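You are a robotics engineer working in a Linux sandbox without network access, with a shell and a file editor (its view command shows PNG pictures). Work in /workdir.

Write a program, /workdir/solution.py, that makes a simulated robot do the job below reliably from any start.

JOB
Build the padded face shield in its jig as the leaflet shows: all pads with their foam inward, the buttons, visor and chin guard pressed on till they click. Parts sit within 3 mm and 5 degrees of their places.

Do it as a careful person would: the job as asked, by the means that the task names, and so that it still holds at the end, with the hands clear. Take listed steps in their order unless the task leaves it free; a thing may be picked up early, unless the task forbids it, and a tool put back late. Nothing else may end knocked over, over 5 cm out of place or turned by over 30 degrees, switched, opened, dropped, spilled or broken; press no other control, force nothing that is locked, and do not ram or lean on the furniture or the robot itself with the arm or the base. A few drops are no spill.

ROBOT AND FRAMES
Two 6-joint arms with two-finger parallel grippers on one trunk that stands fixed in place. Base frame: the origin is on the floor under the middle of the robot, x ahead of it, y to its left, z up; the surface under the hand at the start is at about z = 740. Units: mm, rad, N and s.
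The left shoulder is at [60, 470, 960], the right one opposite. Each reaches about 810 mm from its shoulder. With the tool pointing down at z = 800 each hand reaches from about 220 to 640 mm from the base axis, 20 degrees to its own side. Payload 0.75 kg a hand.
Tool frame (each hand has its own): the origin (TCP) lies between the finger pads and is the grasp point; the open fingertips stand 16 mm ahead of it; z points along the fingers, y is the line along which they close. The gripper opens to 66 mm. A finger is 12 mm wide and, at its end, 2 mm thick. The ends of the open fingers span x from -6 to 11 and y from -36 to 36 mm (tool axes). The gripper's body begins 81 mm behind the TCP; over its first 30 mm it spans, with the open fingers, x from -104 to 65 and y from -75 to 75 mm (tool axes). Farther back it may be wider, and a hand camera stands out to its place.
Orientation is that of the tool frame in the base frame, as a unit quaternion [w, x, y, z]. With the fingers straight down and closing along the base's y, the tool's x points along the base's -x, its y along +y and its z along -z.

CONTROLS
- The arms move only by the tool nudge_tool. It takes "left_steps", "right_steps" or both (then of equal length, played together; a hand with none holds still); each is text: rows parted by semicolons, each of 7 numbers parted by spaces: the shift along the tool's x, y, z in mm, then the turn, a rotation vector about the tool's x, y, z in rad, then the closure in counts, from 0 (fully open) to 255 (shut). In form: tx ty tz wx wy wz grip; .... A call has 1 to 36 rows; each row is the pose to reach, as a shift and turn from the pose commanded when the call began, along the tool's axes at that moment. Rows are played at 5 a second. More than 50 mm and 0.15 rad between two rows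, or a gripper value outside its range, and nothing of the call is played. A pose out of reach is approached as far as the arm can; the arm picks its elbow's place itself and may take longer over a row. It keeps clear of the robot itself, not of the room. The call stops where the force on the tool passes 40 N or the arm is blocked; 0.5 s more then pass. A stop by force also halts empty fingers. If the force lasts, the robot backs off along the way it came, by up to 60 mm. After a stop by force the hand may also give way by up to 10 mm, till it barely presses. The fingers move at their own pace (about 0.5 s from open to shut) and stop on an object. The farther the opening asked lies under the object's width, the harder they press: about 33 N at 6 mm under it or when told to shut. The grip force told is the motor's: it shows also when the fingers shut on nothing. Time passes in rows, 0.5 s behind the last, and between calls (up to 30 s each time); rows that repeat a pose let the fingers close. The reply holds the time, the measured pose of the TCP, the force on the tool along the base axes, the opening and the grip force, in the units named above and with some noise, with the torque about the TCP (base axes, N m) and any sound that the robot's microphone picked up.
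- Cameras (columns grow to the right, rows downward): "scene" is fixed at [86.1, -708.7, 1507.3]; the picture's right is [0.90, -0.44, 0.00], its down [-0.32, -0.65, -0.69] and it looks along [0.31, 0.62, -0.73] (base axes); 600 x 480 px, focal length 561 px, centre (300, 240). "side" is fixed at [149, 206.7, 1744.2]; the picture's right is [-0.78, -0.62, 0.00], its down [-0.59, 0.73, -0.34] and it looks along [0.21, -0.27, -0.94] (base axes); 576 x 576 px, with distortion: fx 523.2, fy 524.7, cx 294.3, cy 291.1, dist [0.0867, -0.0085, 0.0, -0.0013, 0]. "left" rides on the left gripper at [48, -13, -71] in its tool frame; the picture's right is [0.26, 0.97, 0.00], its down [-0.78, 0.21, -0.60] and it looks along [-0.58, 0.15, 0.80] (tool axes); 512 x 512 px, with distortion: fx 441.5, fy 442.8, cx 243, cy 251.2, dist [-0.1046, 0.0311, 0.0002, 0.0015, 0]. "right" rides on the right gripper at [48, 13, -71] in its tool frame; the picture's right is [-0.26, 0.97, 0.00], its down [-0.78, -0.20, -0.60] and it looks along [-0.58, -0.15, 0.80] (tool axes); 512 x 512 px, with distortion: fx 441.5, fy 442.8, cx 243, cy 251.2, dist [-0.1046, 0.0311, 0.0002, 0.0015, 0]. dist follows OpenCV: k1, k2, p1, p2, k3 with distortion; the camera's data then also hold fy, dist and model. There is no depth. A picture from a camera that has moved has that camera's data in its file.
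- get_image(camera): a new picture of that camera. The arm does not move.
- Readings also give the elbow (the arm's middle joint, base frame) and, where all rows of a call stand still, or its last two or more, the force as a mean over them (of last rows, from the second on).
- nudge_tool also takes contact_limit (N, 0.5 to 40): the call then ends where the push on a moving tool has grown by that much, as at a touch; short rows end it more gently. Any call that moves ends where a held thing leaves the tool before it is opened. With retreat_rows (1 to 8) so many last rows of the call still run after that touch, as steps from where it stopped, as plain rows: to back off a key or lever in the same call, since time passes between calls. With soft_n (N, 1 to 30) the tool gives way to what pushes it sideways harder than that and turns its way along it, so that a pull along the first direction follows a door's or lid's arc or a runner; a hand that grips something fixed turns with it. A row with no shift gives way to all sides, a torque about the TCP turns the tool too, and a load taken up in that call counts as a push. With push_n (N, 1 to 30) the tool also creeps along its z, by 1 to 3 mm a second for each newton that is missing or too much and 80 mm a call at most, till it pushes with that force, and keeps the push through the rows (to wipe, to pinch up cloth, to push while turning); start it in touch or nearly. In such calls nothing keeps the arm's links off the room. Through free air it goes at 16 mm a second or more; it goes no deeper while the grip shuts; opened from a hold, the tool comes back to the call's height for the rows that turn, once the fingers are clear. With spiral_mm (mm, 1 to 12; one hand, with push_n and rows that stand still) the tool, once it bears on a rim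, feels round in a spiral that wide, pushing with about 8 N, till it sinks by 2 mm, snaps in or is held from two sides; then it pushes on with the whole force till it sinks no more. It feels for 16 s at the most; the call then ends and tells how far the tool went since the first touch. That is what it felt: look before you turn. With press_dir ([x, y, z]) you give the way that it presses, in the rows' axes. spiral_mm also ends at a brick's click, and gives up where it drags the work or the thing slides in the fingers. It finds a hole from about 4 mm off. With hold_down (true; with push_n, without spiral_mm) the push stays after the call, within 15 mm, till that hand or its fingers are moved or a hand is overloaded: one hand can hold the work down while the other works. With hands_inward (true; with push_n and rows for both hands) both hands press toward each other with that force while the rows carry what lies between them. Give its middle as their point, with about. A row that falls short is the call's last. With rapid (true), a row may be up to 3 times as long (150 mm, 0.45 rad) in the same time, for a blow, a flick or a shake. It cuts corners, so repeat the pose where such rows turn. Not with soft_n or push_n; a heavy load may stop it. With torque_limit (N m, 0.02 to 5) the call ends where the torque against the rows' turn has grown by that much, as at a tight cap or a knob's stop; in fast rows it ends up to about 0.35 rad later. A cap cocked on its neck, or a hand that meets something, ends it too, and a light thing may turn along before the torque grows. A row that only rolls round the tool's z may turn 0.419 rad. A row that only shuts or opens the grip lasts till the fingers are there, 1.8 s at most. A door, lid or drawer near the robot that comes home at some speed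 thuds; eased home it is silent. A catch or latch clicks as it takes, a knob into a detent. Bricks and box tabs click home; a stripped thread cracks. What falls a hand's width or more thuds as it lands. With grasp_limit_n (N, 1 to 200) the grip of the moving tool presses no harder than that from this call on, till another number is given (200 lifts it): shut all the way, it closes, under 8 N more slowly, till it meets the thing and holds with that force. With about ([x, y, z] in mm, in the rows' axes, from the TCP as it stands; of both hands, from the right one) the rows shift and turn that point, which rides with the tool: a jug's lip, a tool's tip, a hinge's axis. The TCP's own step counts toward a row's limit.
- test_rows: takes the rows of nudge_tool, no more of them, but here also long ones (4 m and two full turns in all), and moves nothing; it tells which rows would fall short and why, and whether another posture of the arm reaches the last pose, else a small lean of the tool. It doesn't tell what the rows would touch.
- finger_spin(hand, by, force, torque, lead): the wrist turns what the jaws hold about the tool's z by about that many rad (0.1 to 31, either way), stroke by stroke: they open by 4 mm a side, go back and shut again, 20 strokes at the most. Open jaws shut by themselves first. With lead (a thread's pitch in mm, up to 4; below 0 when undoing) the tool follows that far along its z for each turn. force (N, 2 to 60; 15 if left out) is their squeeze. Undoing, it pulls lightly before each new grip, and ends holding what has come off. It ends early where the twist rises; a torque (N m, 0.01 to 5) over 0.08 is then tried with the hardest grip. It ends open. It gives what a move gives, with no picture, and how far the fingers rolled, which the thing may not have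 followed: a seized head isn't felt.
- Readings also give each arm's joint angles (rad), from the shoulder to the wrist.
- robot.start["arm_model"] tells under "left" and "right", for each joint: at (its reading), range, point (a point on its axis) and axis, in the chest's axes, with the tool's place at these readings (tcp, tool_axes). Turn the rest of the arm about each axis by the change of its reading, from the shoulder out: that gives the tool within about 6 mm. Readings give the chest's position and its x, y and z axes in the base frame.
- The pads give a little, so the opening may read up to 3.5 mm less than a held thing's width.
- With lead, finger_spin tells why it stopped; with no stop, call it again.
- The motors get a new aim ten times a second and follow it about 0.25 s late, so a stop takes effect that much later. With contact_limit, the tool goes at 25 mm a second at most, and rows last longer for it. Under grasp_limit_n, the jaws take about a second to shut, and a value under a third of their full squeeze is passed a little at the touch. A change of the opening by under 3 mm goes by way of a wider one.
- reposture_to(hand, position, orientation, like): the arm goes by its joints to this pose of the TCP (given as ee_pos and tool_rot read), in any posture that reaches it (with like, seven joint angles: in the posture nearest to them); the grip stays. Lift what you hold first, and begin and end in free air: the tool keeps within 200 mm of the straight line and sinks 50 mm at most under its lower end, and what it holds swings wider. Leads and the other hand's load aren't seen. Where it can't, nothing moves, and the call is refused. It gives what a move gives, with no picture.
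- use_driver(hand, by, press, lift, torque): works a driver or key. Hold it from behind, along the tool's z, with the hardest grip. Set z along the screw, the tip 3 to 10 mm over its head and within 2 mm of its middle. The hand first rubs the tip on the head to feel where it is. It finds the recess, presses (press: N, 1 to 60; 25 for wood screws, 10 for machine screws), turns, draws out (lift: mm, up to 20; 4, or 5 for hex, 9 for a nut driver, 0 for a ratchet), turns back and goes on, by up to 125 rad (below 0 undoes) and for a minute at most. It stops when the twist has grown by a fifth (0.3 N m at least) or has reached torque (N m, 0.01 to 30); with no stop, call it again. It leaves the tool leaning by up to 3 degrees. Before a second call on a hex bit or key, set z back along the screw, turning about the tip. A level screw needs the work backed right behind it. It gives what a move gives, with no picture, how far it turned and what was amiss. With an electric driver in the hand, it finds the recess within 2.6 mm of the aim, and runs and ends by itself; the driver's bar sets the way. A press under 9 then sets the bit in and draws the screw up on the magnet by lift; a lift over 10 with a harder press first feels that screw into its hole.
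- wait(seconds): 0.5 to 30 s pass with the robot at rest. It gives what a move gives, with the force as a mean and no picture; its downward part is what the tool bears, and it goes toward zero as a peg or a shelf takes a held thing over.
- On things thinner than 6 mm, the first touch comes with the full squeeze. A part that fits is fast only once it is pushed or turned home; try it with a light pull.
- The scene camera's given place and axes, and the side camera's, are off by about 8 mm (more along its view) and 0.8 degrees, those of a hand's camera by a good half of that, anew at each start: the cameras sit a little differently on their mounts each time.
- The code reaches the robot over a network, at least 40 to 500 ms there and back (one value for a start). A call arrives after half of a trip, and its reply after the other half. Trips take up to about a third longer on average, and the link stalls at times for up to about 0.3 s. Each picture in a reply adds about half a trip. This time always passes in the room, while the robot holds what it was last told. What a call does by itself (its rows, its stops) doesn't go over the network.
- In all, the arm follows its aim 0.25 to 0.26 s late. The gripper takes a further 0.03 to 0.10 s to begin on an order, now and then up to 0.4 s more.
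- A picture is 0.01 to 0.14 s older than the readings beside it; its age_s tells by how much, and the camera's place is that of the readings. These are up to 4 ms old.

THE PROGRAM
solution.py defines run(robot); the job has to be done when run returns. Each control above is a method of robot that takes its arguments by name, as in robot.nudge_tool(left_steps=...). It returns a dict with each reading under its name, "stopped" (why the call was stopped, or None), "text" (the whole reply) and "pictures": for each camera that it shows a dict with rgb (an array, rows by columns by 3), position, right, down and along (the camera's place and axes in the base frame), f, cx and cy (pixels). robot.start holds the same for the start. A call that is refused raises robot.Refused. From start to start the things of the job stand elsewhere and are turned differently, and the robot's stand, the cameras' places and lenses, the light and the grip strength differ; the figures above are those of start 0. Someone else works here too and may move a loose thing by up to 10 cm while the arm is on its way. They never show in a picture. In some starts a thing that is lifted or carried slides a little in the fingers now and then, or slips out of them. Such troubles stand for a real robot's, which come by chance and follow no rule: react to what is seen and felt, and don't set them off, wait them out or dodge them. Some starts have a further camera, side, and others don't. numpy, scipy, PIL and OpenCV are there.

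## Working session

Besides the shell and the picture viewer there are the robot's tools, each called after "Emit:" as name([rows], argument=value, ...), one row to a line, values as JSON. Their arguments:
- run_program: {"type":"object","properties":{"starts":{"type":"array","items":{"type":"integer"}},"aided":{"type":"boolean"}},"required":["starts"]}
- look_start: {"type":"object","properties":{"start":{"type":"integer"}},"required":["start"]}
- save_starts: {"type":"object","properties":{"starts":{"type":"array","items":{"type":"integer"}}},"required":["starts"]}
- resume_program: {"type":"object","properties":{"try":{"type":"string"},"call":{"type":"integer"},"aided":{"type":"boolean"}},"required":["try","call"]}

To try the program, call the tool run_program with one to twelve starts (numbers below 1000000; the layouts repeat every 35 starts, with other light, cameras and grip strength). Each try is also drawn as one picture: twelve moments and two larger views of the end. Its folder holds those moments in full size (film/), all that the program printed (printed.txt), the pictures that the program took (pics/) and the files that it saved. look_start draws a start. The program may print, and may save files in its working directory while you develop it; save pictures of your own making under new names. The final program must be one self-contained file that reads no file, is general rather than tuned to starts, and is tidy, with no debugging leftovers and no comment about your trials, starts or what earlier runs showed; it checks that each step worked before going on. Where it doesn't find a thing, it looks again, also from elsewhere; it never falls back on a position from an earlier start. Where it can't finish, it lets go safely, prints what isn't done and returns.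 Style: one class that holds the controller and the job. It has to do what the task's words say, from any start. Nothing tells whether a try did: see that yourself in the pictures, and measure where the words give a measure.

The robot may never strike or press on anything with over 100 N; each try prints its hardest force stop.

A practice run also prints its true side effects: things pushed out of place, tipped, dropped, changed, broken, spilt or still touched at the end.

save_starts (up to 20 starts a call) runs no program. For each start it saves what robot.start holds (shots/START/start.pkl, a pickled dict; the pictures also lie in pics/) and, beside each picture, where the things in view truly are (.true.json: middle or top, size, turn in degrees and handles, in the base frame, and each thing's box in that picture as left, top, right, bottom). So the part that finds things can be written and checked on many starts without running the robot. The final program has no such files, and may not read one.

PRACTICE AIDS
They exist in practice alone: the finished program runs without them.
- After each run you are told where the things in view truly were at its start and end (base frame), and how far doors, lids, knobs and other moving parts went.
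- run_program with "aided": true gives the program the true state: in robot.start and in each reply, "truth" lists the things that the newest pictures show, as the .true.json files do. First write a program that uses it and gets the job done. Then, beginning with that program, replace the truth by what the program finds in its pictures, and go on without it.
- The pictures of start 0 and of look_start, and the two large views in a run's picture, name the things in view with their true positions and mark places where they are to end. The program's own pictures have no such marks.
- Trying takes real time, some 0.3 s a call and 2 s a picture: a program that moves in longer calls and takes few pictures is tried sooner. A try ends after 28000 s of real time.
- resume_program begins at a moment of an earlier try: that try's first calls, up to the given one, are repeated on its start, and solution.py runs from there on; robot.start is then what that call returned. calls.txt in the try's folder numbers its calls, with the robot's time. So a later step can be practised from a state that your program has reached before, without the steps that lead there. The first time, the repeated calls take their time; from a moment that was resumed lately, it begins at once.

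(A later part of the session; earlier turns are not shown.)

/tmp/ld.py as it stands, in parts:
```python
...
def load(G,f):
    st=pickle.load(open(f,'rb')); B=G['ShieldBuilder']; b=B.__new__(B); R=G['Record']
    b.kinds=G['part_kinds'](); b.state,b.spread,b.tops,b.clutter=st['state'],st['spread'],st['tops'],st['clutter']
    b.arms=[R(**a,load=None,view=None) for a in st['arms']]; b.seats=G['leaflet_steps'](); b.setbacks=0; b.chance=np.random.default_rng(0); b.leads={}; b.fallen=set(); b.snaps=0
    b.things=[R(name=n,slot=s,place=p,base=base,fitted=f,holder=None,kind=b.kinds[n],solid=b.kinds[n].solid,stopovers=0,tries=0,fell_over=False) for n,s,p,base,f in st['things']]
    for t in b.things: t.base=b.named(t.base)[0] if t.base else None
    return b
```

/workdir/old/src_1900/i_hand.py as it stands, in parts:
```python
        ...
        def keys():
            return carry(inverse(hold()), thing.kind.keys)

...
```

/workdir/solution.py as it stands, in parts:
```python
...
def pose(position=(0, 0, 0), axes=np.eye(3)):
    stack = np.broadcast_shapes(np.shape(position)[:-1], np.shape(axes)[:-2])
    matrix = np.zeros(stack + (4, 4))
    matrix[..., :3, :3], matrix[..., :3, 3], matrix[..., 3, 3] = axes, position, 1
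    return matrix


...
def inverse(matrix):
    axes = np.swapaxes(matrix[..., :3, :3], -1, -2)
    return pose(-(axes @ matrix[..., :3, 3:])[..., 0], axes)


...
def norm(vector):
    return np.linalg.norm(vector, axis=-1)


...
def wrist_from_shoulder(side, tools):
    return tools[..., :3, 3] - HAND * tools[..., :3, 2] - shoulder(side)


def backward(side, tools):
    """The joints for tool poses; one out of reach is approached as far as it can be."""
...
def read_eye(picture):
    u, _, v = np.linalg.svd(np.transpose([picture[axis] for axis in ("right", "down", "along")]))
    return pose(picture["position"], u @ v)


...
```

```bash
cd /workdir; cat src/h_plan.py; cat tools/dev.py | head -80; cat tools/x11.py | head -60
```

```text
    # ------------------------------------------------------------ choosing hand and grip

    def grip_costs(self, arm, thing, place, taking):
        """How awkward it is to take or leave a part at this place, with each of its grips.

        Gives the costs, infinite for what cannot be done, and the tool's poses in the part's frame.
        """
        grips = thing.kind.grips
        cloud = self.obstacles(arm, without=thing, arms=False)
        cloud = np.vstack([cloud, carry(place, thing.solid.cloud)])
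        openings = grips.opening if taking else grips.width + RELEASES[0] - 1
        tools = grips.tools if taking else grips.tools[:grips.square]
        joints, costs = self.postures(arm, raised(place @ tools, APPROACH))
        costs = costs.max(0)
        costs[grips.square:] += grips.skew_cost
        ground = carry(place, thing.solid.hull.corners)[:, 2].min()
        costs[carry(place @ tools, FINGER_END)[..., 2].min(-1) < ground + 0.5] = np.inf
        for opening in np.unique(openings):
            some = np.isfinite(costs) & (openings == opening)
            if some.any():
                rooms = self.room(arm, joints[:, some].reshape(-1, 6), opening, cloud)
                fingers, bulk = (room.reshape(len(APPROACH), -1).min(0) for room in rooms)
                costs[some] += np.where((fingers > 0.5) & (bulk > 4),
                                        2 / (fingers + 1e-9) + (12 / (bulk + 1e-9)) ** 2, np.inf)
        return costs.min(0) + grips.cost / 2, tools[costs.argmin(0), np.arange(len(openings))]

    def effort(self, thing, place, taking):
        """The cost of the best hand and grip at this place; high but finite where there is none."""
        return min(HOPELESS, *(self.grip_costs(arm, thing, place, taking)[0].min() for arm in self.arms))

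    def plan(self, thing, start, end):
        """The best way to carry a part from one pose to another in one grip."""
        grips, plans = thing.kind.grips, []
        for arm in self.arms:
            taking, taken = self.grip_costs(arm, thing, start, True)
            leaving, left = self.grip_costs(arm, thing, end, False)
            best = np.argmin(taking + leaving + self.setbacks * self.chance.random(len(taking)))
            plans.append(Record(cost=(taking + leaving)[best], arm=arm, taken=taken[best],
                                held=grips.tools[0, best], width=grips.width[best],
                                opening=grips.opening[best],
                                spin=left[best] @ inverse(grips.tools[0, best])))
        return min(plans, key=lambda plan: plan.cost)

    def destination(self, name, seat=None):
        """Where a part of this name, or the one in this seat, is to lie in the end."""
        if name == "jig":
            return self.where(self.named("jig")[0])
        seat = seat or next(seat for seat in self.seats if seat.name == name)
        return self.destination(seat.base) @ seat.place

    def best_cant(self, thing, seat):
        """The least cant with which a hand can put the part in its seat at ease."""
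        return min(seat.cants, key=lambda cant: 15 * tilt(cant) + self.effort(
            thing, self.destination(seat.name, seat) @ cant, False))

    @contextlib.contextmanager
    def supposing(self, thing, place):
        """Plans are made meanwhile as if a loose thing stood at this place."""
        kept, thing.place = thing.place, place @ inverse(twist(self.state[thing.slot]))
        yield
        thing.place = kept

    def free_places(self, thing, rest=np.eye(4)):
        """Poses on the bare table where a part may be set down so, and how far other things are."""
        cells, bare = MAP[:, :, 0], np.pad(self.tops[1:-1, 1:-1] == TABLE, 1)
        spots = cells[::2, ::2][bare[::2, ::2] & (cells[::2, ::2, 0] < 660)]
        places = flat(*spots.T[..., None], np.arange(12) * np.pi / 6).reshape(-1, 4, 4)
        places = places @ pose(-carry(rest, thing.solid.middles).mean(0) * (1, 1, 0))
        others = [carry(self.where(other), other.solid.cloud) for other in self.things
                  if other is not thing] + [carry(self.destination("jig"), PLATE_GRID)]
        points = carry(places, thinned(carry(rest, thing.solid.cloud) * (1, 1, 0), 15))[..., :2]
        edge, gap = (cKDTree(thinned(cloud[:, :2], 5)).query(points)[0].min(1)
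                     for cloud in (cells[~bare], np.vstack(others)))
        free = (edge > 29) & (gap > 29)
        return places[free], gap[free]

    def stopover(self, thing, end, penalty=None):
        """The best place to set a part down and take it anew on its way, and what that costs."""
        start, grips, (places, gaps) = self.where(thing), thing.kind.grips, self.free_places(thing)
        totals = (0.002 * norm(places[:, None, :3, 3] - [start[:3, 3], end[:3, 3]]).sum(1)
                  + (20 if penalty else 2) * np.maximum(1 - gaps / 200, 0) ** 2)
        for place, taking in ((start, True), (end, False)):
            legs = []
            for arm in self.arms:
                costs = self.grip_costs(arm, thing, place, taking)[0]
                some = np.argsort(costs)[:10]
                tools = places[:, None, None] @ grips.tools[:grips.square:2, some]
                costs = self.postures(arm, tools)[1] + costs[some] + grips.cost[some] / 2
                legs.append(costs.min((1, 2)))
            totals = totals + np.min(legs, 0)
        options = []
        for _ in range(40):
            if len(options) < 6 and np.isfinite(totals).any():
                place = places[np.argmin(totals)]
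                totals[norm((places - place)[:, :2, ::3] * (80, 1)).max(1) < 50] = np.inf
                cost = self.plan(thing, start, place).cost + self.plan(thing, place, end).cost
                if np.isfinite(cost):
                    options.append((cost + (penalty(place) if penalty else 0), place))
        return min(options, key=lambda option: option[0], default=(np.inf, None))

    def clearing(self, thing, seat):
        """A move that has to come before this step, as a part and its new place, or None.

        The visor is tall. On the table it may bar the way to a part or a seat, and on the frame
        it may bar the way to the chin guard.
        """
        visor, guards = self.named("visor")[0], self.named("chin guard")
        if visor.base or thing is visor and not guards:
            return None
        wanted, seated = guards[0] if thing is visor else thing, self.destination("visor")

        def effort(visor_place, place=self.where(wanted)):
            with self.supposing(visor, visor_place):
                return self.effort(wanted, place, True) + (
                    0 if thing is visor else self.effort(thing, self.over(seat), False))

        bearable = effort(shift(0, 0, 0)) + AWKWARD / 2
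        if thing is visor and effort(seated) < bearable:
            return None
        if effort(self.where(visor)) > bearable:
            mover, place = visor, self.stopover(visor, seated, effort)[1]
        elif thing is visor:
            mover, place = wanted, self.stopover(wanted, self.destination(wanted.name),
                                                 lambda place: effort(seated, place))[1]
        else:
            return None
        return (mover, place) if place is not None and mover.stopovers < MOST_STOPOVERS else None
import pickle,time
np.set_printoptions(linewidth=220,suppress=True,precision=2)
NAMES={'shield frame':('frame',90,(-14.45,0)),'back strap':('strap',90,(16,0)),'strap button':('button',0,(0,0)),'wide pad':('wide pad',180,(0,-5)),'temple pad':('temple pad',180,(0,-5)),'shield visor':('visor',90,(31.7,0)),'chin guard':('chin guard',90,(11.5,0))}
def from_truth(t):
    n,a,(x,y)=NAMES[t['name']]; c=t['centre']
    return n,flat(c[0],c[1],c[2]-t['size'][2]/2,np.radians(t['yaw']+a))@shift(x,y,0)
def show(P): 
    return '(%.1f %.1f %.1f | %.1f %.1f yaw %.1f)'%(*P[:3,3],*np.degrees([np.arcsin(P[2,1]),-np.arcsin(P[2,0]),heading(P)]))
LAST=[0,0]; fit0=fit
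def fit(view,body,expected,spread,others,*a):
    LAST[:]=expected,spread; f=fit0(view,body,expected,spread,others,*a)
    if f: f.line=LINE[0]
    return f
LINE=[0]; outline0=outline
def outline(*a):
    LINE[0]=outline0(*a); return LINE[0]
class Tap:
    """robot wrapper that logs"""
    def __init__(s,r): s.r=r; s.start=r.start; s.Refused=r.Refused; s.log=[]; s.n=0; s.truth={}
    def __getattr__(s,k):
        f=getattr(s.r,k)
        def g(**kw):
            o=f(**kw); s.n+=1; s.last=o
            s.log.append((k,kw,{a:b for a,b in o.items() if a!='pictures'}))
            extra=[l for l in o['text'].split('\n') if not l.startswith(('left','right','time_s','chest','stops so far'))]
            if k!='get_image' and (o['stopped'] or extra): print('   #%d'%s.n,k,o['stopped'],extra)
            return o
        return g
class Dev(ShieldBuilder):
    verbose=1
    def __init__(s,robot):
        s.steps=[]; s.np=0; s.marks=[]; s.pics=[]; s.fits=[]; tap=Tap(robot)
        if len(robot.start.get('pictures',{}))<3:
            rows=';'.join(['0 0 -30 0 0 0 %d'%150]+['0 0 -60 0 0 0 0']*3)
            st=dict(robot.nudge_tool(left_steps=rows,right_steps=rows)); st=dict(robot.wait(seconds=1)); st['pictures']={}; T={}
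            for h in ('left','right','scene'):
                r=robot.get_image(camera=h); st['pictures'][h]=r['pictures'][h]; T.update({(t['name'],tuple(t['centre'])):t for t in r.get('truth',[])})
            st['truth']=list(T.values()); tap.start=st; s.np=3; s.pics=[None]*3
        super().__init__(tap)
    def seed(s,jig):
        s.jig=s.new_thing('jig',jig,planar(4,0.01)); s.seats=leaflet_steps()
        for t in s.robot.start['truth']:
            if t['name'] in NAMES:
                n,P=from_truth(t); s.new_thing(n,P,planar(2,0.03))
        for seat in s.seats:
            seat.done=False
            if not s.named(seat.base): continue
            seat.on=s.named(seat.base)[0]
            for t in s.named(seat.name):
                if norm(t.place[:3,3]-(s.where(seat.on)@seat.place)[:3,3])<12 and not t.base:
                    s.anchor(t,seat.place,base=seat.on); s.loosen(t,planar(0.7,0.01)); t.fitted=seat.done=True
        for t in s.things:
            if not t.base: t.place[2,3]=TABLE
        print('seeded',[(t.name,t.fitted) for t in s.things])
    def say(s,*a): print('   #%d'%s.robot.n,*a)
    def status(s,tag,thing,seat=None):
        seat=seat or s.seat
        if not (seat and hasattr(seat,'on') and thing in s.things): return
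        a=thing.holder; sp=s.relation(thing,seat.on)[1]
        F=[o for k,kw,o in s.robot.log[-4:] if k!='get_image']
        print('      %-8s #%d'%(tag,s.robot.n),show(inverse(s.over(seat))@s.where(thing)),'doubt %.2f sdz %.1f'%(sideways_doubt(thing.kind.keys,sp),sp[2,2]**.5),*(('F',np.array(F[-1][a.name+'_contact_force']),'gap',a.gap) if a and F else ()))
    seat=None
    def fill(s,seat):
        s.seat=seat
        if s.seats[0].part: s.say('frame misfit %.2f'%s.misfit(s.seats[0].part,s.seats[0]),show(inverse(s.seats[0].place)@s.relation(s.seats[0].part,s.seats[0].on)[0]),'REDO '+seat.name if seat.part else '')
        super().fill(seat)
    def pick(s,thing,plan):
        seat=s.seat; lean=np.degrees(np.pi-tilt(plan.held))
        s.say('=====',thing.name,plan.arm.name,'cost %.1f'%plan.cost,'w',plan.width,'lean %.0f'%lean,'cant %.0f'%np.degrees(tilt(seat.spin)),'skew %.0f'%np.degrees(heading(plan.taken@inverse(plan.held))),s.middle(thing).round())
        P=s.where(thing); super().pick(thing,plan)
        s.say('picked',untwist(inverse(plan.held)@s.hold(thing))[:3].round(1),'gap',plan.arm.gap)
    def stopover(s,thing,end,*a):
        c,p=super().stopover(thing,end,*a); s.say('stopover %.1f'%c,thing.name,p is not None and p[:2,3].round()); return c,p
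    def line_up(s,thing,seat):
        s.status('lineup',thing)
        try: super().line_up(thing,seat)
        finally: s.status('hover',thing)
    def lower(s,thing,place,floor,most):
        s.status('gate',thing); super().lower(thing,place,floor,most)
        if floor>0 and not s.is_in(thing,s.seat): s.status('stuck',thing)
import sys,traceback
def run(robot):
    out=sys.stdout; sys.stdout=open('trace.txt','w',buffering=1); t0=time.process_time(); b=None
    try:
        b=Dev(robot); b.verbose=1; b.build()
    except Exception: traceback.print_exc(file=sys.stdout)
    finally:
        sys.stdout.close(); sys.stdout=out
        if b: b.save()
    L=open('trace.txt').read().split('\n')
    print('calls',b.robot.n,'pics',b.np,'cpu %.0f'%(time.process_time()-t0),'setbacks',sum(l.startswith('Setback') for l in L),'stuck',sum(' stuck ' in l for l in L),L[-2][:150])
```

View /workdir/runs/057_start277/film.png

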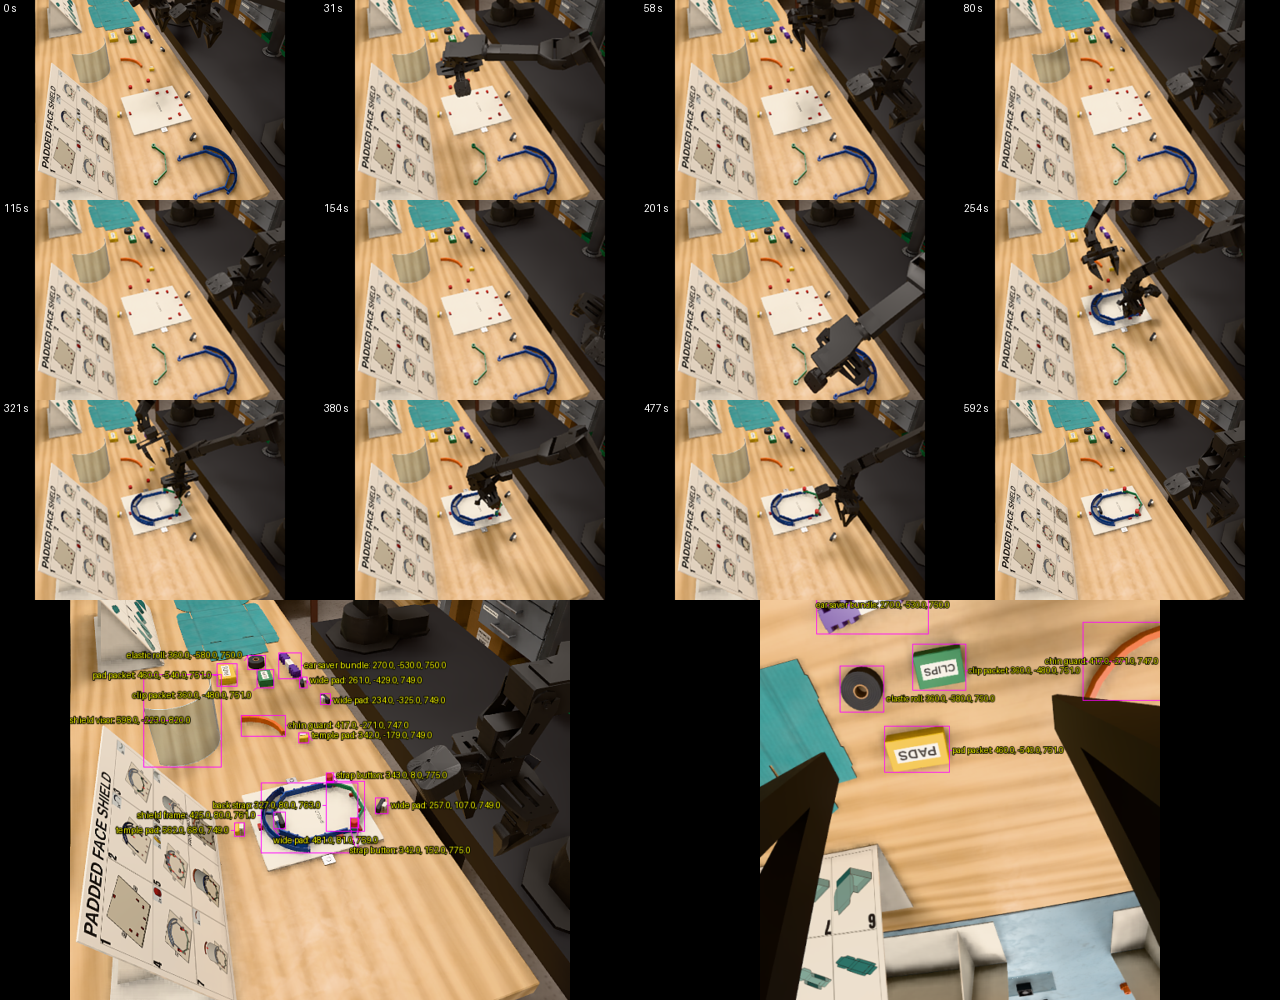

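```bash
cd /workdir; cat src/g_class.py; grep -n "MOST_" src/*.py | head
```

```text
# ---------------------------------------------------------------- the controller and the job

ON_TABLE = (0.15, 0.002)          # how far a resting part may be off in height and in tilt
MODEL_ERROR = np.diag(np.repeat((0.12, 0.0012), 3) ** 2)
JOLT = np.array([0.5, 0.1, 0.5, 0.005, 0.03, 0.005])  # how far a part may shift in the fingers
SLIDE = np.array([4, 0.5, 4, 0.03, 0.2, 0.03])        # and how far it may slide there
KNOCK = np.array([3, 3, 3, 0.03, 0.03, 0.04])         # how far a fitted part may be knocked
ASTRAY = np.repeat((3, 0.1), 3)                       # and how far one may land from its seat
SUBSETS = np.array(list(itertools.product((False, True), repeat=6)))
SCATTER = np.array([0.12, 0.12, 0.3, 0.12, 0.12, 0.12])   # of a joint's landing, in its friction
RELEASES = np.array([6.0, 8.0, 10.0])                 # by which the fingers may open to let go
WIDER = np.array([0.0, 5.0, 10.0])                    # by which they may open more than a grip needs
BEARING = 20.0                    # an upward force that is more than the joints' friction
APPROACH = np.array([0, 35, 70])[:, None, None]     # heights at which a grip is checked
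PLATE_GRID = grid(np.linspace(-120, 120, 13), np.linspace(-120, 120, 13), [0]).reshape(-1, 3)
QUARTERS = np.array([(330, -200), (330, -470), (620, -470), (620, -200), (330, 280), (620, 280)])
RASTER = grid((450, 300, 600), np.arange(-500, 401, 150)).reshape(-1, 2)
LOW_THINGS = TABLE + 12           # the level that a hand on its way takes for the ground
AWKWARD = 12                      # the cost of a carry above which a stopover is considered
HOPELESS = 100                    # the cost of what cannot be done
MOST_STOPOVERS = 4                # for one part
MOST_SETBACKS = 8                 # in one step
MOST_ATTEMPTS = 80                # in the whole job
ASIDE = shift((0, 0, 0, 0, 1.2, 0, -1.2), (0, 0, 1.2, -1.2, 0, 0, 0), 0)   # tries at a gate
ARC_AXIS = shift(-RADIUS, 0, 0)   # of the visor and the chin guard, in their own frames
UPWARD = shift(0, 0, 1) - np.eye(4)


def require(condition, trouble):
    """Ends a step that has not worked."""
    if not condition:
        raise RuntimeError(trouble)


def raised(place, height):
    return place + np.multiply.outer(height, UPWARD)


def on_table(place):
    return flat(*place[:2, 3], TABLE, heading(place))


def planar(distance, angle):
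    """The spread of a resting part that may be off by this distance and angle."""
    return np.array([distance, distance, ON_TABLE[0], ON_TABLE[1], ON_TABLE[1], angle])


def sideways_doubt(keys, spread):
    """How far a part's keys may be off across its own z, as a standard deviation."""
    slopes = np.array([adjoint(pose(-np.array(key)))[:2] for key in keys])
    return np.sqrt(np.linalg.eigvalsh(slopes @ spread @ slopes.transpose(0, 2, 1)).max())


def read_tool(reply, hand):
    axes = Rotation.from_quat(np.roll(reply[f"{hand}_tool_rot"], -1)).as_matrix()
    return pose(reply[f"{hand}_ee_pos"], axes)


def read_eye(picture):
    u, _, v = np.linalg.svd(np.transpose([picture[axis] for axis in ("right", "down", "along")]))
    return pose(picture["position"], u @ v)


class ShieldBuilder:
    """Finds the parts, and fits them one after the other as the leaflet shows."""

    def __init__(self, robot):
        self.robot, self.kinds = robot, part_kinds()
        self.state, self.spread = np.zeros(0), np.zeros((0, 0))
        self.things, self.seats, self.surveyed, self.finished = [], leaflet_steps(), False, False
        self.leads, self.fallen = {}, set()   # by name: where to look for a thing; what has fallen
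        self.snaps, self.snapped = 0, False   # how many hold; whether one came since the last grip
        self.setbacks, self.chance = 0, np.random.default_rng(0)
        self.tops, self.clutter = MAP[..., -1, 2], np.zeros((0, 3))
        self.arms = [self.new_arm("left", -1), self.new_arm("right", 1)]

    # ------------------------------------------------------------ what is known

    def new_slot(self, spread):
        """Makes room in the filter for entries with these standard deviations."""
        slot = slice(len(self.state), len(self.state) + len(spread))
        self.state = np.pad(self.state, (0, len(spread)))
        self.spread = np.pad(self.spread, (0, len(spread)))
        self.spread[slot, slot] = np.diag(np.square(spread))
        return slot

    def new_arm(self, name, side):
        start = self.robot.start
        tool = read_tool(start, name)
        joints = backward(side, tool)
        return Record(name=name, side=side, slot=self.new_slot(ARM_SPREAD), joints=joints,
                      camera=inverse(tool) @ read_eye(start["pictures"][name]),
                      view=read_view(start["pictures"][name]), aim=joints - droop(joints),
                      aim_known=False, opening=OPEN, gap=start[f"{name}_finger_gap"], load=None,
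                      least_gap=0, push=0, mounted=False, stations=[])

    def new_thing(self, name, place, spread):
        thing = Record(slot=self.new_slot(spread), name=name, kind=self.kinds[name], place=place,
                       solid=self.kinds[name].solid, holder=None, base=None, fitted=False,
                       fell_over=tilt(place) > 1, stopovers=0, tries=0)
        self.things.append(thing)
        return thing

    def riders(self, base):
        """All that sits on a thing, the topmost first."""
        return [rider for thing in self.things if base and thing.base is base
                for rider in (*self.riders(thing), thing)]

    def forget(self, thing):
        for rider in self.riders(thing):
            self.forget(rider)
        for seat in self.seats:
            seat.part = None if seat.part is thing else seat.part
        self.leads[thing.name] = self.middle(thing)
        self.anchor(thing, thing.place)
        self.things.remove(thing)

    def lose(self, thing):
        """Forgets a part that may have come to rest in any way."""
        self.fallen.add(thing.name)
        self.forget(thing)

    def named(self, name):
        return [thing for thing in self.things if thing.name == name]

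    def links(self, arm, joints=None, state=None):
        """The true poses of the forearm and of the tool at these joint readings."""
        joints = arm.joints if joints is None else joints
        errors = (self.state if state is None else state)[..., arm.slot]
        forearm, tool = forward(arm.side, joints + joint_errors(errors, joints))
        base = pose(shoulder(arm.side)) @ twist(errors[..., BASE]) @ pose(-shoulder(arm.side))
        return base @ forearm, base @ tool @ twist(errors[..., FLANGE] + errors[..., DRIFT])

    def tool(self, arm, joints=None, state=None):
        return self.links(arm, joints, state)[1]

    def eye(self, arm, joints=None, state=None):
        errors = (self.state if state is None else state)[..., arm.slot]
        return self.tool(arm, joints, state) @ arm.camera @ twist(errors[..., MOUNT])

    def postures(self, arm, tools):
        """The joint readings that put the tool truly at these poses, and their strain."""
        errors = self.state[arm.slot]
        base = pose(shoulder(arm.side)) @ twist(errors[BASE]) @ pose(-shoulder(arm.side))
        bare = inverse(base) @ tools @ inverse(twist(errors[FLANGE] + errors[DRIFT]))
        true = backward(arm.side, bare)
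        joints = true - joint_errors(errors, true - joint_errors(errors, true))
        return joints, strain(arm.side, bare, joints)

    def where(self, thing, state=None):
        own = thing.place @ twist((self.state if state is None else state)[..., thing.slot])
        if thing.holder:
            return self.tool(thing.holder, state=state) @ own
        return self.where(thing.base, state) @ own if thing.base else own

    def middle(self, thing):
        """The point of the table under a thing's middle."""
        return carry(self.where(thing), thing.solid.middles).mean(0)[:2]

    def anchor(self, thing, place, holder=None, base=None):
        """Forgets what was known of a thing's pose, and puts it in a hand, on a base or by itself."""
        thing.place, thing.holder, thing.base = place, holder, base
        self.state[thing.slot] = self.spread[thing.slot] = self.spread[:, thing.slot] = 0
        for arm in self.arms:
            if arm is holder or arm.load is thing:
                arm.load = thing if arm is holder else None

    def loosen(self, thing, spread, about=np.eye(4)):
        """Allows for a move of the thing, along and about the axes of a pose in its own frame."""
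        moves = adjoint(about) * spread
        self.spread[thing.slot, thing.slot] += moves @ moves.T

    def linearised(self, function):
        """A pose that is a function of the filter's state, and its twist for each entry of that."""
        nudge, size = 1e-5, len(self.state)
        poses = function(self.state + nudge * np.eye(size + 1, size, -1))
        return poses[0], untwist(inverse(poses[0]) @ poses[1:]).T / nudge

    def note_tool(self, arm, tool):
        """Takes in a reading of the tool's pose. What was learnt of its drift fades as it moves."""
        joints = backward(arm.side, tool)
        kept = np.exp(-norm(joints - arm.joints) / 0.5)
        drift = np.arange(len(self.state))[arm.slot][DRIFT]
        self.state[drift] *= kept
        self.spread[drift] *= kept
        self.spread[:, drift] *= kept
        self.spread[drift, drift] += (1 - kept ** 2) * DRIFT_SPREAD ** 2
        arm.joints = joints

    def note(self, reply):
        for arm in self.arms:
            self.note_tool(arm, read_tool(reply, arm.name))
            arm.gap = reply[f"{arm.name}_finger_gap"]
            arm.push = reply[f"{arm.name}_contact_force"][2]
            if f"({arm.name} hand): the held thing left" in reply["text"]:
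                arm.least_gap = np.inf
        return self.listen(reply)

    def listen(self, reply):
        """Notes the sounds: a snap that comes undone is heard as a pop."""
        self.snapped |= "snap" in reply["text"]
        self.snaps += reply["text"].count("snap") - reply["text"].count("pop")
        return reply

    # ------------------------------------------------------------ looking

    def bodies(self, arm, without=None, joints=None):
        """All that this hand's camera may see, as solids with their poses in its frame."""
        other = self.other(arm)
        forearm, tool = self.links(other)
        bodies = [(fingers_solid(round(arm.gap * 2) / 2), self.tool(arm, joints)),
                  (fingers_solid(round(other.gap * 2) / 2), tool), (HAND_SOLID, tool),
                  (FOREARM_SOLID, forearm)]
        bodies += [(thing.solid, self.where(thing)) for thing in self.things if thing is not without]
        to_eye = inverse(self.eye(arm, joints))
        return [(body, to_eye @ place) for body, place in bodies]

    def measure(self, arm, body, world_pose, others, tries=1, search=None, share=0.0):
        """Fits a body whose pose is a function of the filter's state, and learns from a good fit."""
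        seen, slopes = self.linearised(lambda state: inverse(self.eye(arm, state=state))
                                       @ world_pose(state))
        shared = self.spread @ slopes.T
        search = slopes @ shared if search is None else search
        found = best_fit(arm.view, body, seen, search, others, tries)
        if found:
            found.good = found.good and found.share > share
        if found and found.good:
            soften = np.linalg.inv(np.eye(6) + found.told @ MODEL_ERROR)
            told, pull = soften @ found.told, soften @ found.pull
            gain = shared @ np.linalg.inv(np.eye(6) + told @ slopes @ shared)
            self.state += gain @ pull
            self.spread -= gain @ told @ shared.T
            self.spread = (self.spread + self.spread.T) / 2
        return found

    def track(self, arm, thing, **how):
        """Whether the hand's newest picture shows the thing; None if it cannot tell."""
        others = self.bodies(arm, without=thing)
        found = self.measure(arm, thing.solid, lambda state: self.where(thing, state), others, **how)
        if found and thing.kind.landmark and thing.fitted and not how and found.surprise > SURPRISE:
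            return self.refind(arm, thing, KNOCK)
        if found and thing.kind.arched and not (how or thing.fitted) and found.share < 0.88:
            if found.count > 35 and self.turn_along(arm, thing, others, found.count + 25):
                return self.track(arm, thing, tries=1)
        return found and found.good

    def turn_along(self, arm, thing, others, least):
        """Turns an arched part along its arc if at least so many points of its outline fit then.

        Most of them fit however it is turned; only its ends tell.
        """
        seen, slopes = self.linearised(lambda state: inverse(self.eye(arm, state=state))
                                       @ self.where(thing, state))
        along = adjoint(ARC_AXIS) @ (0, 0, 0, 0, 0, 0.03)
        spread = slopes @ self.spread @ slopes.T + np.outer(along, along)
        turns = ARC_AXIS @ turn(2, np.arange(-5, 6) * 0.07) @ inverse(ARC_AXIS)
        fits = [fit(arm.view, thing.solid, seen @ move, spread, others) for move in turns]
        counts = [found.count if found and found.good and found.share > 0.85 else 0 for found in fits]
        if max(counts) >= least:
            error = twist(self.state[thing.slot])
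            thing.place = thing.place @ error @ turns[np.argmax(counts)] @ inverse(error)
            self.loosen(thing, planar(1, 0.04), ARC_AXIS)
        return max(counts) >= least

    def take_picture(self, arm):
        picture = self.listen(self.robot.get_image(camera=arm.name))["pictures"][arm.name]
        self.note_tool(arm, read_eye(picture) @ inverse(arm.camera))
        arm.view = read_view(picture, arm.view.wood)

    def look(self, arm, *wanted):
        """Takes a picture, and tracks these things and the landmarks in it. Tells which were seen."""
        self.take_picture(arm)
        seen = [self.track(arm, thing) for thing in wanted]
        for thing in self.things:
            if thing not in wanted and not thing.holder and (thing.kind.landmark or not thing.base):
                self.track(arm, thing)
        return seen

    def refind(self, arm, thing, spread, about=np.eye(4)):
        """Searches the picture for a thing that may have moved. What was known holds if that fails."""
        before = self.spread.copy()
        self.loosen(thing, spread, about)
        found = self.track(arm, thing, tries=16, share=0.75)
        self.spread = self.spread if found else before
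        return found

    def find_mount(self, arm):
        """Learns from the open fingers how the camera sits on the hand."""
        found = self.measure(arm, fingers_solid(OPEN), lambda state: self.tool(arm, state=state), [],
                             tries=24, share=0.85)
        arm.mounted = bool(found and found.good)

    def viewpoints(self, arm, target, distances, slants):
        """Clear postures in which the camera looks at a point, and how awkward each is."""
        way, slant, roll, far = grid(np.arange(12) * np.pi / 6, slants, np.arange(12) * np.pi / 6,
                                     distances).reshape(-1, 4).T
        tools = (pose(target) @ turn(2, way) @ turn(1, np.pi - slant) @ turn(2, roll)
                 @ shift(0, 0, -far) @ inverse(arm.camera @ turn(0, 0.1)))
        joints, costs = self.postures(arm, tools)
        joints, costs = joints[costs < 3], costs[costs < 3]
        clear = self.path_room(arm, joints, self.obstacles(arm)) > 24 if len(joints) else []
        return joints[clear], costs[clear]

    def relation(self, thing, base):
        """A part's pose on a base, and its covariance."""
        relative, slopes = self.linearised(lambda state: inverse(self.where(base, state))
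                                           @ self.where(thing, state))
        return relative, slopes @ self.spread @ slopes.T

    def watch(self, arm, thing, base):
        """Takes the camera to where it tells most about how a part lies over its base."""
        relative, spread = self.relation(thing, base)
        known = np.linalg.inv(spread + MODEL_ERROR)

        def doubt_after(joints):
            spread = 0
            for body, to_part in ((thing, np.eye(6)), (base, adjoint(inverse(relative)))):
                place = inverse(self.eye(arm, joints)) @ self.where(body)
                slopes = outline(arm.view, body.solid, place, self.bodies(arm, body, joints)).slopes
                told = slopes.T @ slopes * (len(slopes) > 20) + np.diag(np.repeat((1e-3, 9), 3))
                spread += to_part @ (np.linalg.inv(told) + MODEL_ERROR) @ to_part.T
            return sideways_doubt(thing.kind.keys, np.linalg.inv(known + np.linalg.inv(spread)))

        target = carry(self.where(thing), thing.kind.keys).mean(0)
        distances = 0.25 * norm(thing.solid.hull.corners).max() + np.array([155, 195, 240, 295])
        joints, costs = self.viewpoints(arm, target, distances, (0.4, 0.75, 1.05, 1.3))
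        costs[norm(self.eye(arm, joints)[:, :3, 3] - self.eye(arm)[:3, 3]) < 60] += 30
        some = self.chance.permutation(len(costs))[:36]
        best = sorted(some, key=lambda i: doubt_after(joints[i]) * (20 + costs[i]))[:4]
        return any(self.travel(arm, self.tool(arm, joints[i])) for i in best)

    # ------------------------------------------------------------ moving

    def play(self, arm, aims, pace=1.0):
        """Leads the arm's aim through these joint angles."""
        path = [arm.aim]
        for aim in np.clip(aims, -JOINT_LIMITS, JOINT_LIMITS):
            tools = forward(arm.side, np.linspace(path[-1], aim, 21))[1]
            steps = 20 * untwist(inverse(tools[:-1]) @ tools[1:])
            rows = max(norm(steps[:, :3]).max() / 44, norm(steps[:, 3:]).max() / 0.13) / pace
            path += list(np.linspace(path[-1], aim, int(rows) + 2)[1:])
        closure = round(np.interp(arm.opening, *CLOSURES))
        for first in range(0, len(path) - 1, 18):
            tools = forward(arm.side, np.array(path[first:first + 19]))[1]
            rows = ";".join(" ".join(f"{value:.5f}" for value in row) + f" {closure}"
                            for row in untwist(inverse(tools[0]) @ tools[1:]))
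            reply = self.note(self.robot.nudge_tool(**{f"{arm.name}_steps": rows}))
            arm.aim = path[first:first + 19][-1]
            if reply["stopped"] or "out of reach" in reply["text"]:
                arm.aim, arm.aim_known = arm.joints, False
                why = reply["stopped"] or "out of reach"
                raise RuntimeError(f"the {arm.name} arm was stopped: {why}")
        require(not self.has_dropped(arm), f"the {arm.name} hand has lost its part")

    def has_dropped(self, arm):
        return arm.load and arm.gap < arm.least_gap

    def reset_aim(self, arm):
        """Gives the arm an absolute pose: stops and many relative moves lose its aim. Needs free air."""
        tool = forward(arm.side, arm.aim)[1]
        with contextlib.suppress(self.robot.Refused):
            self.note(self.robot.reposture_to(
                hand=arm.name, position=tool[:3, 3].tolist(), like=np.insert(arm.aim, 2, 0).tolist(),
                orientation=np.roll(Rotation.from_matrix(tool[:3, :3]).as_quat(), 1).tolist()))
            arm.aim_known = True

    def fingers(self, arm, opening):
        arm.opening = opening
        self.play(arm, [aim_for(arm.joints, 0)] * 3)

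    def step(self, arm, change, push=0.0):
        """Turns the joints by this much, and pushes down with this force."""
        aim = aim_for(arm.joints, change) + give(arm.side, arm.joints, (0, 0, -push))
        self.play(arm, [aim], pace=0.4)

    def correction(self, arm, goal, keys):
        """The turns of the joints that bring the keys (points of the tool) nearest to the goal.

        A joint that is moved lands a little off, so only those are moved that are worth it, and
        none beyond its limit. Gives the turns, and the size of the error that there is now.
        """
        joints = self.postures(arm, goal)[0]
        tools = self.tool(arm, np.vstack([joints + 1e-4 * np.eye(6), arm.joints]))
        errors = (carry(tools, keys) - carry(goal, keys)) * (1, 1, 0.25) / np.sqrt(len(keys))
        errors = np.c_[errors.reshape(7, -1), 20 * untwist(inverse(goal) @ tools)[:, 3:]]
        slopes, off = errors[:6].T / 1e-4, arm.joints - joints
        changes = -(np.linalg.pinv(slopes * SUBSETS[:, None], 1e-6) @ (slopes @ off)) * SUBSETS
        scatter = SUBSETS * (0.0005 + SCATTER * stiction(joints)) * norm(slopes.T)
        costs = (norm((off + changes) @ slopes.T) ** 2 + norm(scatter) ** 2
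                 + (10 * norm(changes + off * SUBSETS)) ** 2)
        barred = (SUBSETS & (abs(arm.joints + changes) > JOINT_LIMITS + 0.005)).any(1)
        return changes[np.argmin(np.where(barred, np.inf, costs))], norm(errors[6])

    def settle(self, arm, goal, keys, tolerance=0.45, rounds=8):
        """Brings the tool to the goal in free air. Gives the error that is left."""
        for done in range(rounds + 1):
            change, error = self.correction(arm, goal, keys)
            if error < tolerance or not change.any() or done == rounds or arm.push > BEARING:
                return error
            self.step(arm, change * (0.8 if error < 1.5 else 1))

    # ------------------------------------------------------------ keeping clear

    def other(self, arm):
        return self.arms[arm is self.arms[0]]

    def obstacles(self, arm, without=None, arms=True):
        """Points on everything that this arm must not touch."""
        forearm, tool = self.links(self.other(arm))
        spared = [without, arm.load, *self.riders(arm.load)]
        clouds = [carry(self.where(thing), thing.solid.cloud) for thing in self.things
                  if thing not in spared]
        if not self.named("visor"):
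            clouds.append(ROOF)
        if arms:
            clouds += [carry(tool, HAND_CLOUD), carry(forearm, FOREARM_CLOUD)]
        return np.vstack([self.clutter, *clouds])

    def room(self, arm, joints, opening, cloud):
        """For each posture, the free room round the fingers and round the rest of the arm."""
        forearm, tool = self.links(arm, joints)
        fingers = [distance_to(shape, tool, cloud) for shape in finger_shapes(round(opening))]
        bulk = [distance_to(FOREARM_SHAPE, forearm, cloud),
                room_to_body(arm.side, forward(arm.side, joints)[1])]
        for shape in HAND_SHAPES:
            bulk += [distance_to(shape, tool, cloud),
                     carry(tool, shape.corners)[..., 2].min(1) - TABLE - PLATE / 2]
        return np.min(fingers, 0), np.min(bulk, 0)

    def roomiest(self, arm, joints, openings):
        """The opening that leaves the fingers most room in this posture."""
        cloud = self.obstacles(arm, arms=False)
        return max(openings, key=lambda opening: (
            self.room(arm, joints[None], opening, cloud)[0][0] + 0.2 * opening))

    def path_room(self, arm, joints, cloud):
        """The free room round the arm and its load at each posture."""
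        tool = self.tool(arm, joints)
        rooms = [*self.room(arm, joints, arm.gap, cloud),
                 carry(tool, [(3, 0, 16)])[:, 0, 2] - LOW_THINGS]
        if arm.load:
            places = tool @ inverse(self.tool(arm)) @ self.where(arm.load)
            hull = arm.load.solid.hull
            rooms += [distance_to(hull, places, cloud),
                      carry(places, hull.corners)[..., 2].min(1) - LOW_THINGS]
        return np.min(rooms, 0)

    def travel(self, arm, goal):
        """Takes the tool to a pose, rising on the way as far as is needed to stay clear."""
        cloud, here, end = self.obstacles(arm), self.tool(arm), self.postures(arm, goal)[0]
        wanted = min(20, *self.path_room(arm, np.array([arm.joints, end]), cloud) - 1)
        lowest, routes = min(here[2, 3], goal[2, 3]), []
        for level in lowest + np.array([0, 30, 60, 100, 150, 200, 260, 330]):
            tops = [raised(p, max(level - p[2, 3], 0)) for p in (here, goal)]
            stops = [arm.joints, *self.postures(arm, np.array(tops))[0], end]
            path = np.vstack([np.linspace(a, b, int(abs(b - a).max() / 0.04) + 2)
                              for a, b in itertools.pairwise(stops)])
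            routes.append((self.path_room(arm, path, cloud).min(), stops))
            if routes[-1][0] >= wanted:
                break
        room, stops = max(routes, key=lambda route: route[0])
        if room < min(wanted, 4):
            return False
        aims = [aim_for(a, b - a) for a, b in itertools.pairwise(stops) if abs(b - a).max() > 0.003]
        if aims:
            self.play(arm, aims, pace=0.7 if arm.load else 1.0)
        return True
src/g_class.py:21:MOST_STOPOVERS = 4                # for one part
src/g_class.py:22:MOST_SETBACKS = 8                 # in one step
src/g_class.py:23:MOST_ATTEMPTS = 80                # in the whole job
src/h_plan.py:128:        return (mover, place) if place is not None and mover.stopovers < MOST_STOPOVERS else None
src/j_job.py:73:        if plan.cost > AWKWARD and thing.stopovers < MOST_STOPOVERS:
src/j_job.py:217:        for _ in range(MOST_ATTEMPTS):
src/j_job.py:218:            if not self.finished and self.setbacks < MOST_SETBACKS:
```

```bash
cd /workdir; sed -n 1,200p src/h_survey.py; ls runs/057_start277/pics | grep png | tail -22 | tr '\n' ' '; sed -n 330,350p runs/057_start277/calls.txt
```

```text
    # ------------------------------------------------------------ finding things

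    def has_gone(self, arm, thing):
        """Whether the picture shows the ground where a thing which could not be tracked should be."""
        paint, chart = PAINTS.index(thing.kind.paint), read_chart(arm.view, self.bodies(arm))
        own = draw([(thing.solid, inverse(self.eye(arm)) @ self.where(thing))]) == paint
        sight = own & chart.clear & (chart.expected == paint)
        bare = (chart.shows[WOOD] | chart.shows[BOARD]) & ~chart.shows[paint]
        if sight.sum() <= 0.3 * own.sum() or bare[sight].mean() < 0.25:
            return False
        return not self.refind(arm, thing, planar(3, 0.05)) and bare[sight].mean() > 0.45

    def add(self, arm, name, place, unseen):
        """Takes in a thing that was sighted, in the stead of an unseen one that it must be."""
        reach = 45 if len(self.named(name)) < self.kinds[name].count else np.inf
        gaps = [(norm((self.where(thing) - place)[:3, 3]), index)
                for index, thing in enumerate(unseen) if thing.name == name]
        if gaps and min(gaps)[0] < reach:
            self.forget(unseen.pop(min(gaps)[1]))
        if len(self.named(name)) < self.kinds[name].count:
            if name in self.fallen:
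                thing = self.new_thing(name, place, 4 * ASTRAY)
            else:
                thing = self.new_thing(name, on_table(place), planar(100, 0.5))
            if not self.track(arm, thing, search=SEARCH):
                self.forget(thing)

    def scan(self, arm):
        """Takes a picture, forgets what has gone, finds what is new, and maps the free table."""
        things = sorted(self.things, key=lambda thing: -thing.kind.area)
        unseen = []
        for thing, seen in zip(things, self.look(arm, *things)):
            if not (seen or thing.fitted or thing.holder or thing.name == "jig"):
                if seen is False and self.has_gone(arm, thing):
                    self.forget(thing)
                else:
                    unseen.append(thing)
        for name, kind in self.kinds.items():
            if len(self.named(name)) < kind.count or name in (thing.name for thing in unseen):
                bodies, rests = self.bodies(arm), kind.rests[:None if name in self.fallen else 1]
                for place, sure in sightings(arm.view, read_chart(arm.view, bodies), kind,
                                             self.eye(arm), bodies, rests):
                    if sure:
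                        self.add(arm, name, place, unseen)
                    else:
                        self.leads[name] = carry(place, kind.solid.middles).mean(0)[:2]
            if not self.named("jig"):
                return
        cells = np.clip(chart_cells(carry(inverse(self.eye(arm)), MAP)), 0, SIDE - 1)
        free = read_chart(arm.view, self.bodies(arm)).free[cells[..., 0], cells[..., 1]]
        self.tops = np.minimum(self.tops, np.where(free, MAP[..., 2], np.inf).min(2))
        self.clutter = clutter_points(self.tops)

    def overlook(self, arm, target, distance):
        """Scans the table round a point, from a place where the camera has not been lately."""
        self.park(self.other(arm))
        joints, costs = self.viewpoints(arm, (*target, TABLE), distance * np.array([1, 1.15, 1.35]),
                                        (0.1, 0.35, 0.6))
        eyes = self.eye(arm, joints)
        costs = (costs + 6 * (np.pi - tilt(eyes)) ** 2 + 0.2 * norm(joints - arm.joints)
                 + 0.01 * norm(eyes[:, :3, 3] - (*target, TABLE)))
        for eye in arm.stations[-8:]:
            costs += 3 * np.exp(-(norm(eyes[:, :3, 3] - eye) / 120) ** 2)
        arm.opening = OPEN
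        if any(self.travel(arm, self.tool(arm, joints[i])) for i in np.argsort(costs)[:4]):
            arm.stations.append(self.eye(arm)[:3, 3])
            self.reset_aim(arm)
            self.scan(arm)
            if not arm.mounted:
                self.find_mount(arm)

    def nearer_arm(self, target):
        return self.arms[int(target[1] < 0)]

    def missing(self):
        return [name for name, kind in self.kinds.items() if len(self.named(name)) < kind.count]

    def search(self, names):
        """Follows its leads, and looks the table over, till all things of these names are found."""
        near = next((self.leads[name] for name in names if name in self.leads), RASTER.mean(0))
        spots = list(RASTER[np.argsort(norm(RASTER - near))])
        for view in itertools.count():
            wanted = [name for name in self.missing() if name in names]
            if not (wanted and spots):
                return
            leads = [name for name in wanted if name in self.leads]
            target = self.leads.pop(leads[0]) if leads and view % 4 < 3 else spots.pop(0)
            self.overlook(self.nearer_arm(target), target, 360)

    def search_seat(self, seat):
        """Looks whether a part that was lost over its seat has landed in it."""
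        thing, seen = self.new_thing(seat.name, seat.place, ASTRAY), 0
        thing.base = seat.on
        for arm in 2 * self.arms:
            if self.watch(arm, thing, seat.on):
                self.look(arm, seat.on)
                seen += bool(self.track(arm, thing, tries=24, share=0.75))
        if seen < 3:
            self.forget(thing)

    def survey(self):
        """Finds the jig, learns on it how both arms are off, and finds the parts."""
        for arm in self.arms:
            if not arm.stations:
                self.find_mount(arm)
                self.reset_aim(arm)
        self.search(["jig"])
        require(self.named("jig"), "the jig is not found")
        middle = self.middle(self.named("jig")[0])
        for arm, spots in zip(self.arms, (QUARTERS[4:], QUARTERS[:4])):
            for target, distance in [(middle, 380), (middle, 280)] + [(spot, 380) for spot in spots]:
                self.overlook(arm, target, distance)
        self.search(self.kinds)
        self.surveyed = True
289_right.png 296_right.png 299_right.png 301_right.png 303_left.png 307_right.png 308_left.png 318_left.png 323_left.png 327_left.png 334_left.png 337_left.png 340_left.png 344_right.png 349_left.png 350_right.png 369_left.png 370_right.png 388_left.png 392_left.png 401_left.png 406_left.png 330 526.0 s get_image
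331 526.6 s get_image
332 529.8 s nudge_tool
333 530.7 s nudge_tool
334 531.8 s nudge_tool
335 532.9 s nudge_tool
336 533.8 s nudge_tool
337 535.4 s nudge_tool
338 536.7 s nudge_tool
339 537.6 s nudge_tool
340 538.8 s nudge_tool
341 539.9 s nudge_tool
342 540.9 s reposture_to
343 547.0 s nudge_tool
344 548.4 s nudge_tool
345 549.2 s reposture_to
346 552.8 s nudge_tool
347 553.7 s reposture_to
348 553.9 s get_image
349 563.4 s nudge_tool
350 567.2 s nudge_tool
```

```bash
cd /workdir; cat > /tmp/j.py <<'E'
import json,sys,glob,numpy as np
exec(open('/workdir/solution.py').read())
np.set_printoptions(precision=3,suppress=True,linewidth=200)
d='runs/057_start277/pics/'
j0=json.load(open(d+'000_right.json')); print(j0.keys())
cam=pose([48,13,-71],np.linalg.svd(np.transpose([[-0.26,0.97,0],[-0.78,-0.2,-0.6],[-0.58,-0.15,0.8]]))[0]@np.linalg.svd(np.transpose([[-0.26,0.97,0],[-0.78,-0.2,-0.6],[-0.58,-0.15,0.8]]))[2])
for f in sorted(glob.glob(d+'*_right.json'))[-7:]:
    j=json.load(open(f)); T=read_eye(j)@inverse(cam); q=backward(1,T)
    print(f[-14:],T[:3,3].round(),q,norm(wrist_from_shoulder(1,T)).round(1))
E
python3 /tmp/j.py
python3 - <<'E'
import glob,cv2,numpy as np,os
d='/workdir/runs/057_start265/'
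calls=[l.split() for l in open(d+'calls.txt')]
gi=[c for c in calls if c[-1]=='get_image']
fs=sorted(glob.glob(d+'pics/*.png'))
fs=[f for f in fs if not os.path.basename(f).startswith('000')]
print(len(gi),len(fs))
sel=[(c,f) for c,f in zip(gi,fs) if 370<float(c[1])<700]
print(len(sel))
ims=[]
for c,f in sel[:48]:
    im=cv2.resize(cv2.imread(f),(230,230)); cv2.putText(im,c[0]+' '+c[1]+' '+os.path.basename(f)[4],(3,16),0,0.55,(255,0,255),2); ims.append(im)
while len(ims)%8: ims.append(ims[0]*0)
cv2.imwrite('/tmp/s265.png',np.vstack([np.hstack(ims[i:i+8]) for i in range(0,len(ims),8)]))
E
```

```text
dict_keys(['position', 'right', 'down', 'along', 'f', 'cx', 'cy', 'fy', 'dist', 'model', 'age_s'])
296_right.json [481. -88. 759.] [ 0.743  0.95   1.059 -0.021  1.044 -0.105] 550.6
299_right.json [482. -87. 793.] [ 0.743  0.891  1.056 -0.024  1.096 -0.104] 551.0
301_right.json [350.   4. 808.] [ 1.034  0.82   1.142 -0.035  1.09   0.006] 539.7
307_right.json [349.   3. 797.] [ 1.033  0.837  1.146 -0.035  1.076  0.008] 539.1
344_right.json [359.  75. 859.] [ 1.209  0.801  1.123 -0.602  0.873  1.666] 542.2
350_right.json [359.  74. 857.] [ 1.208  0.803  1.125 -0.603  0.871  1.665] 542.0
370_right.json [359.  73. 854.] [ 1.208  0.807  1.128 -0.604  0.87   1.666] 541.6
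176 176
35
```

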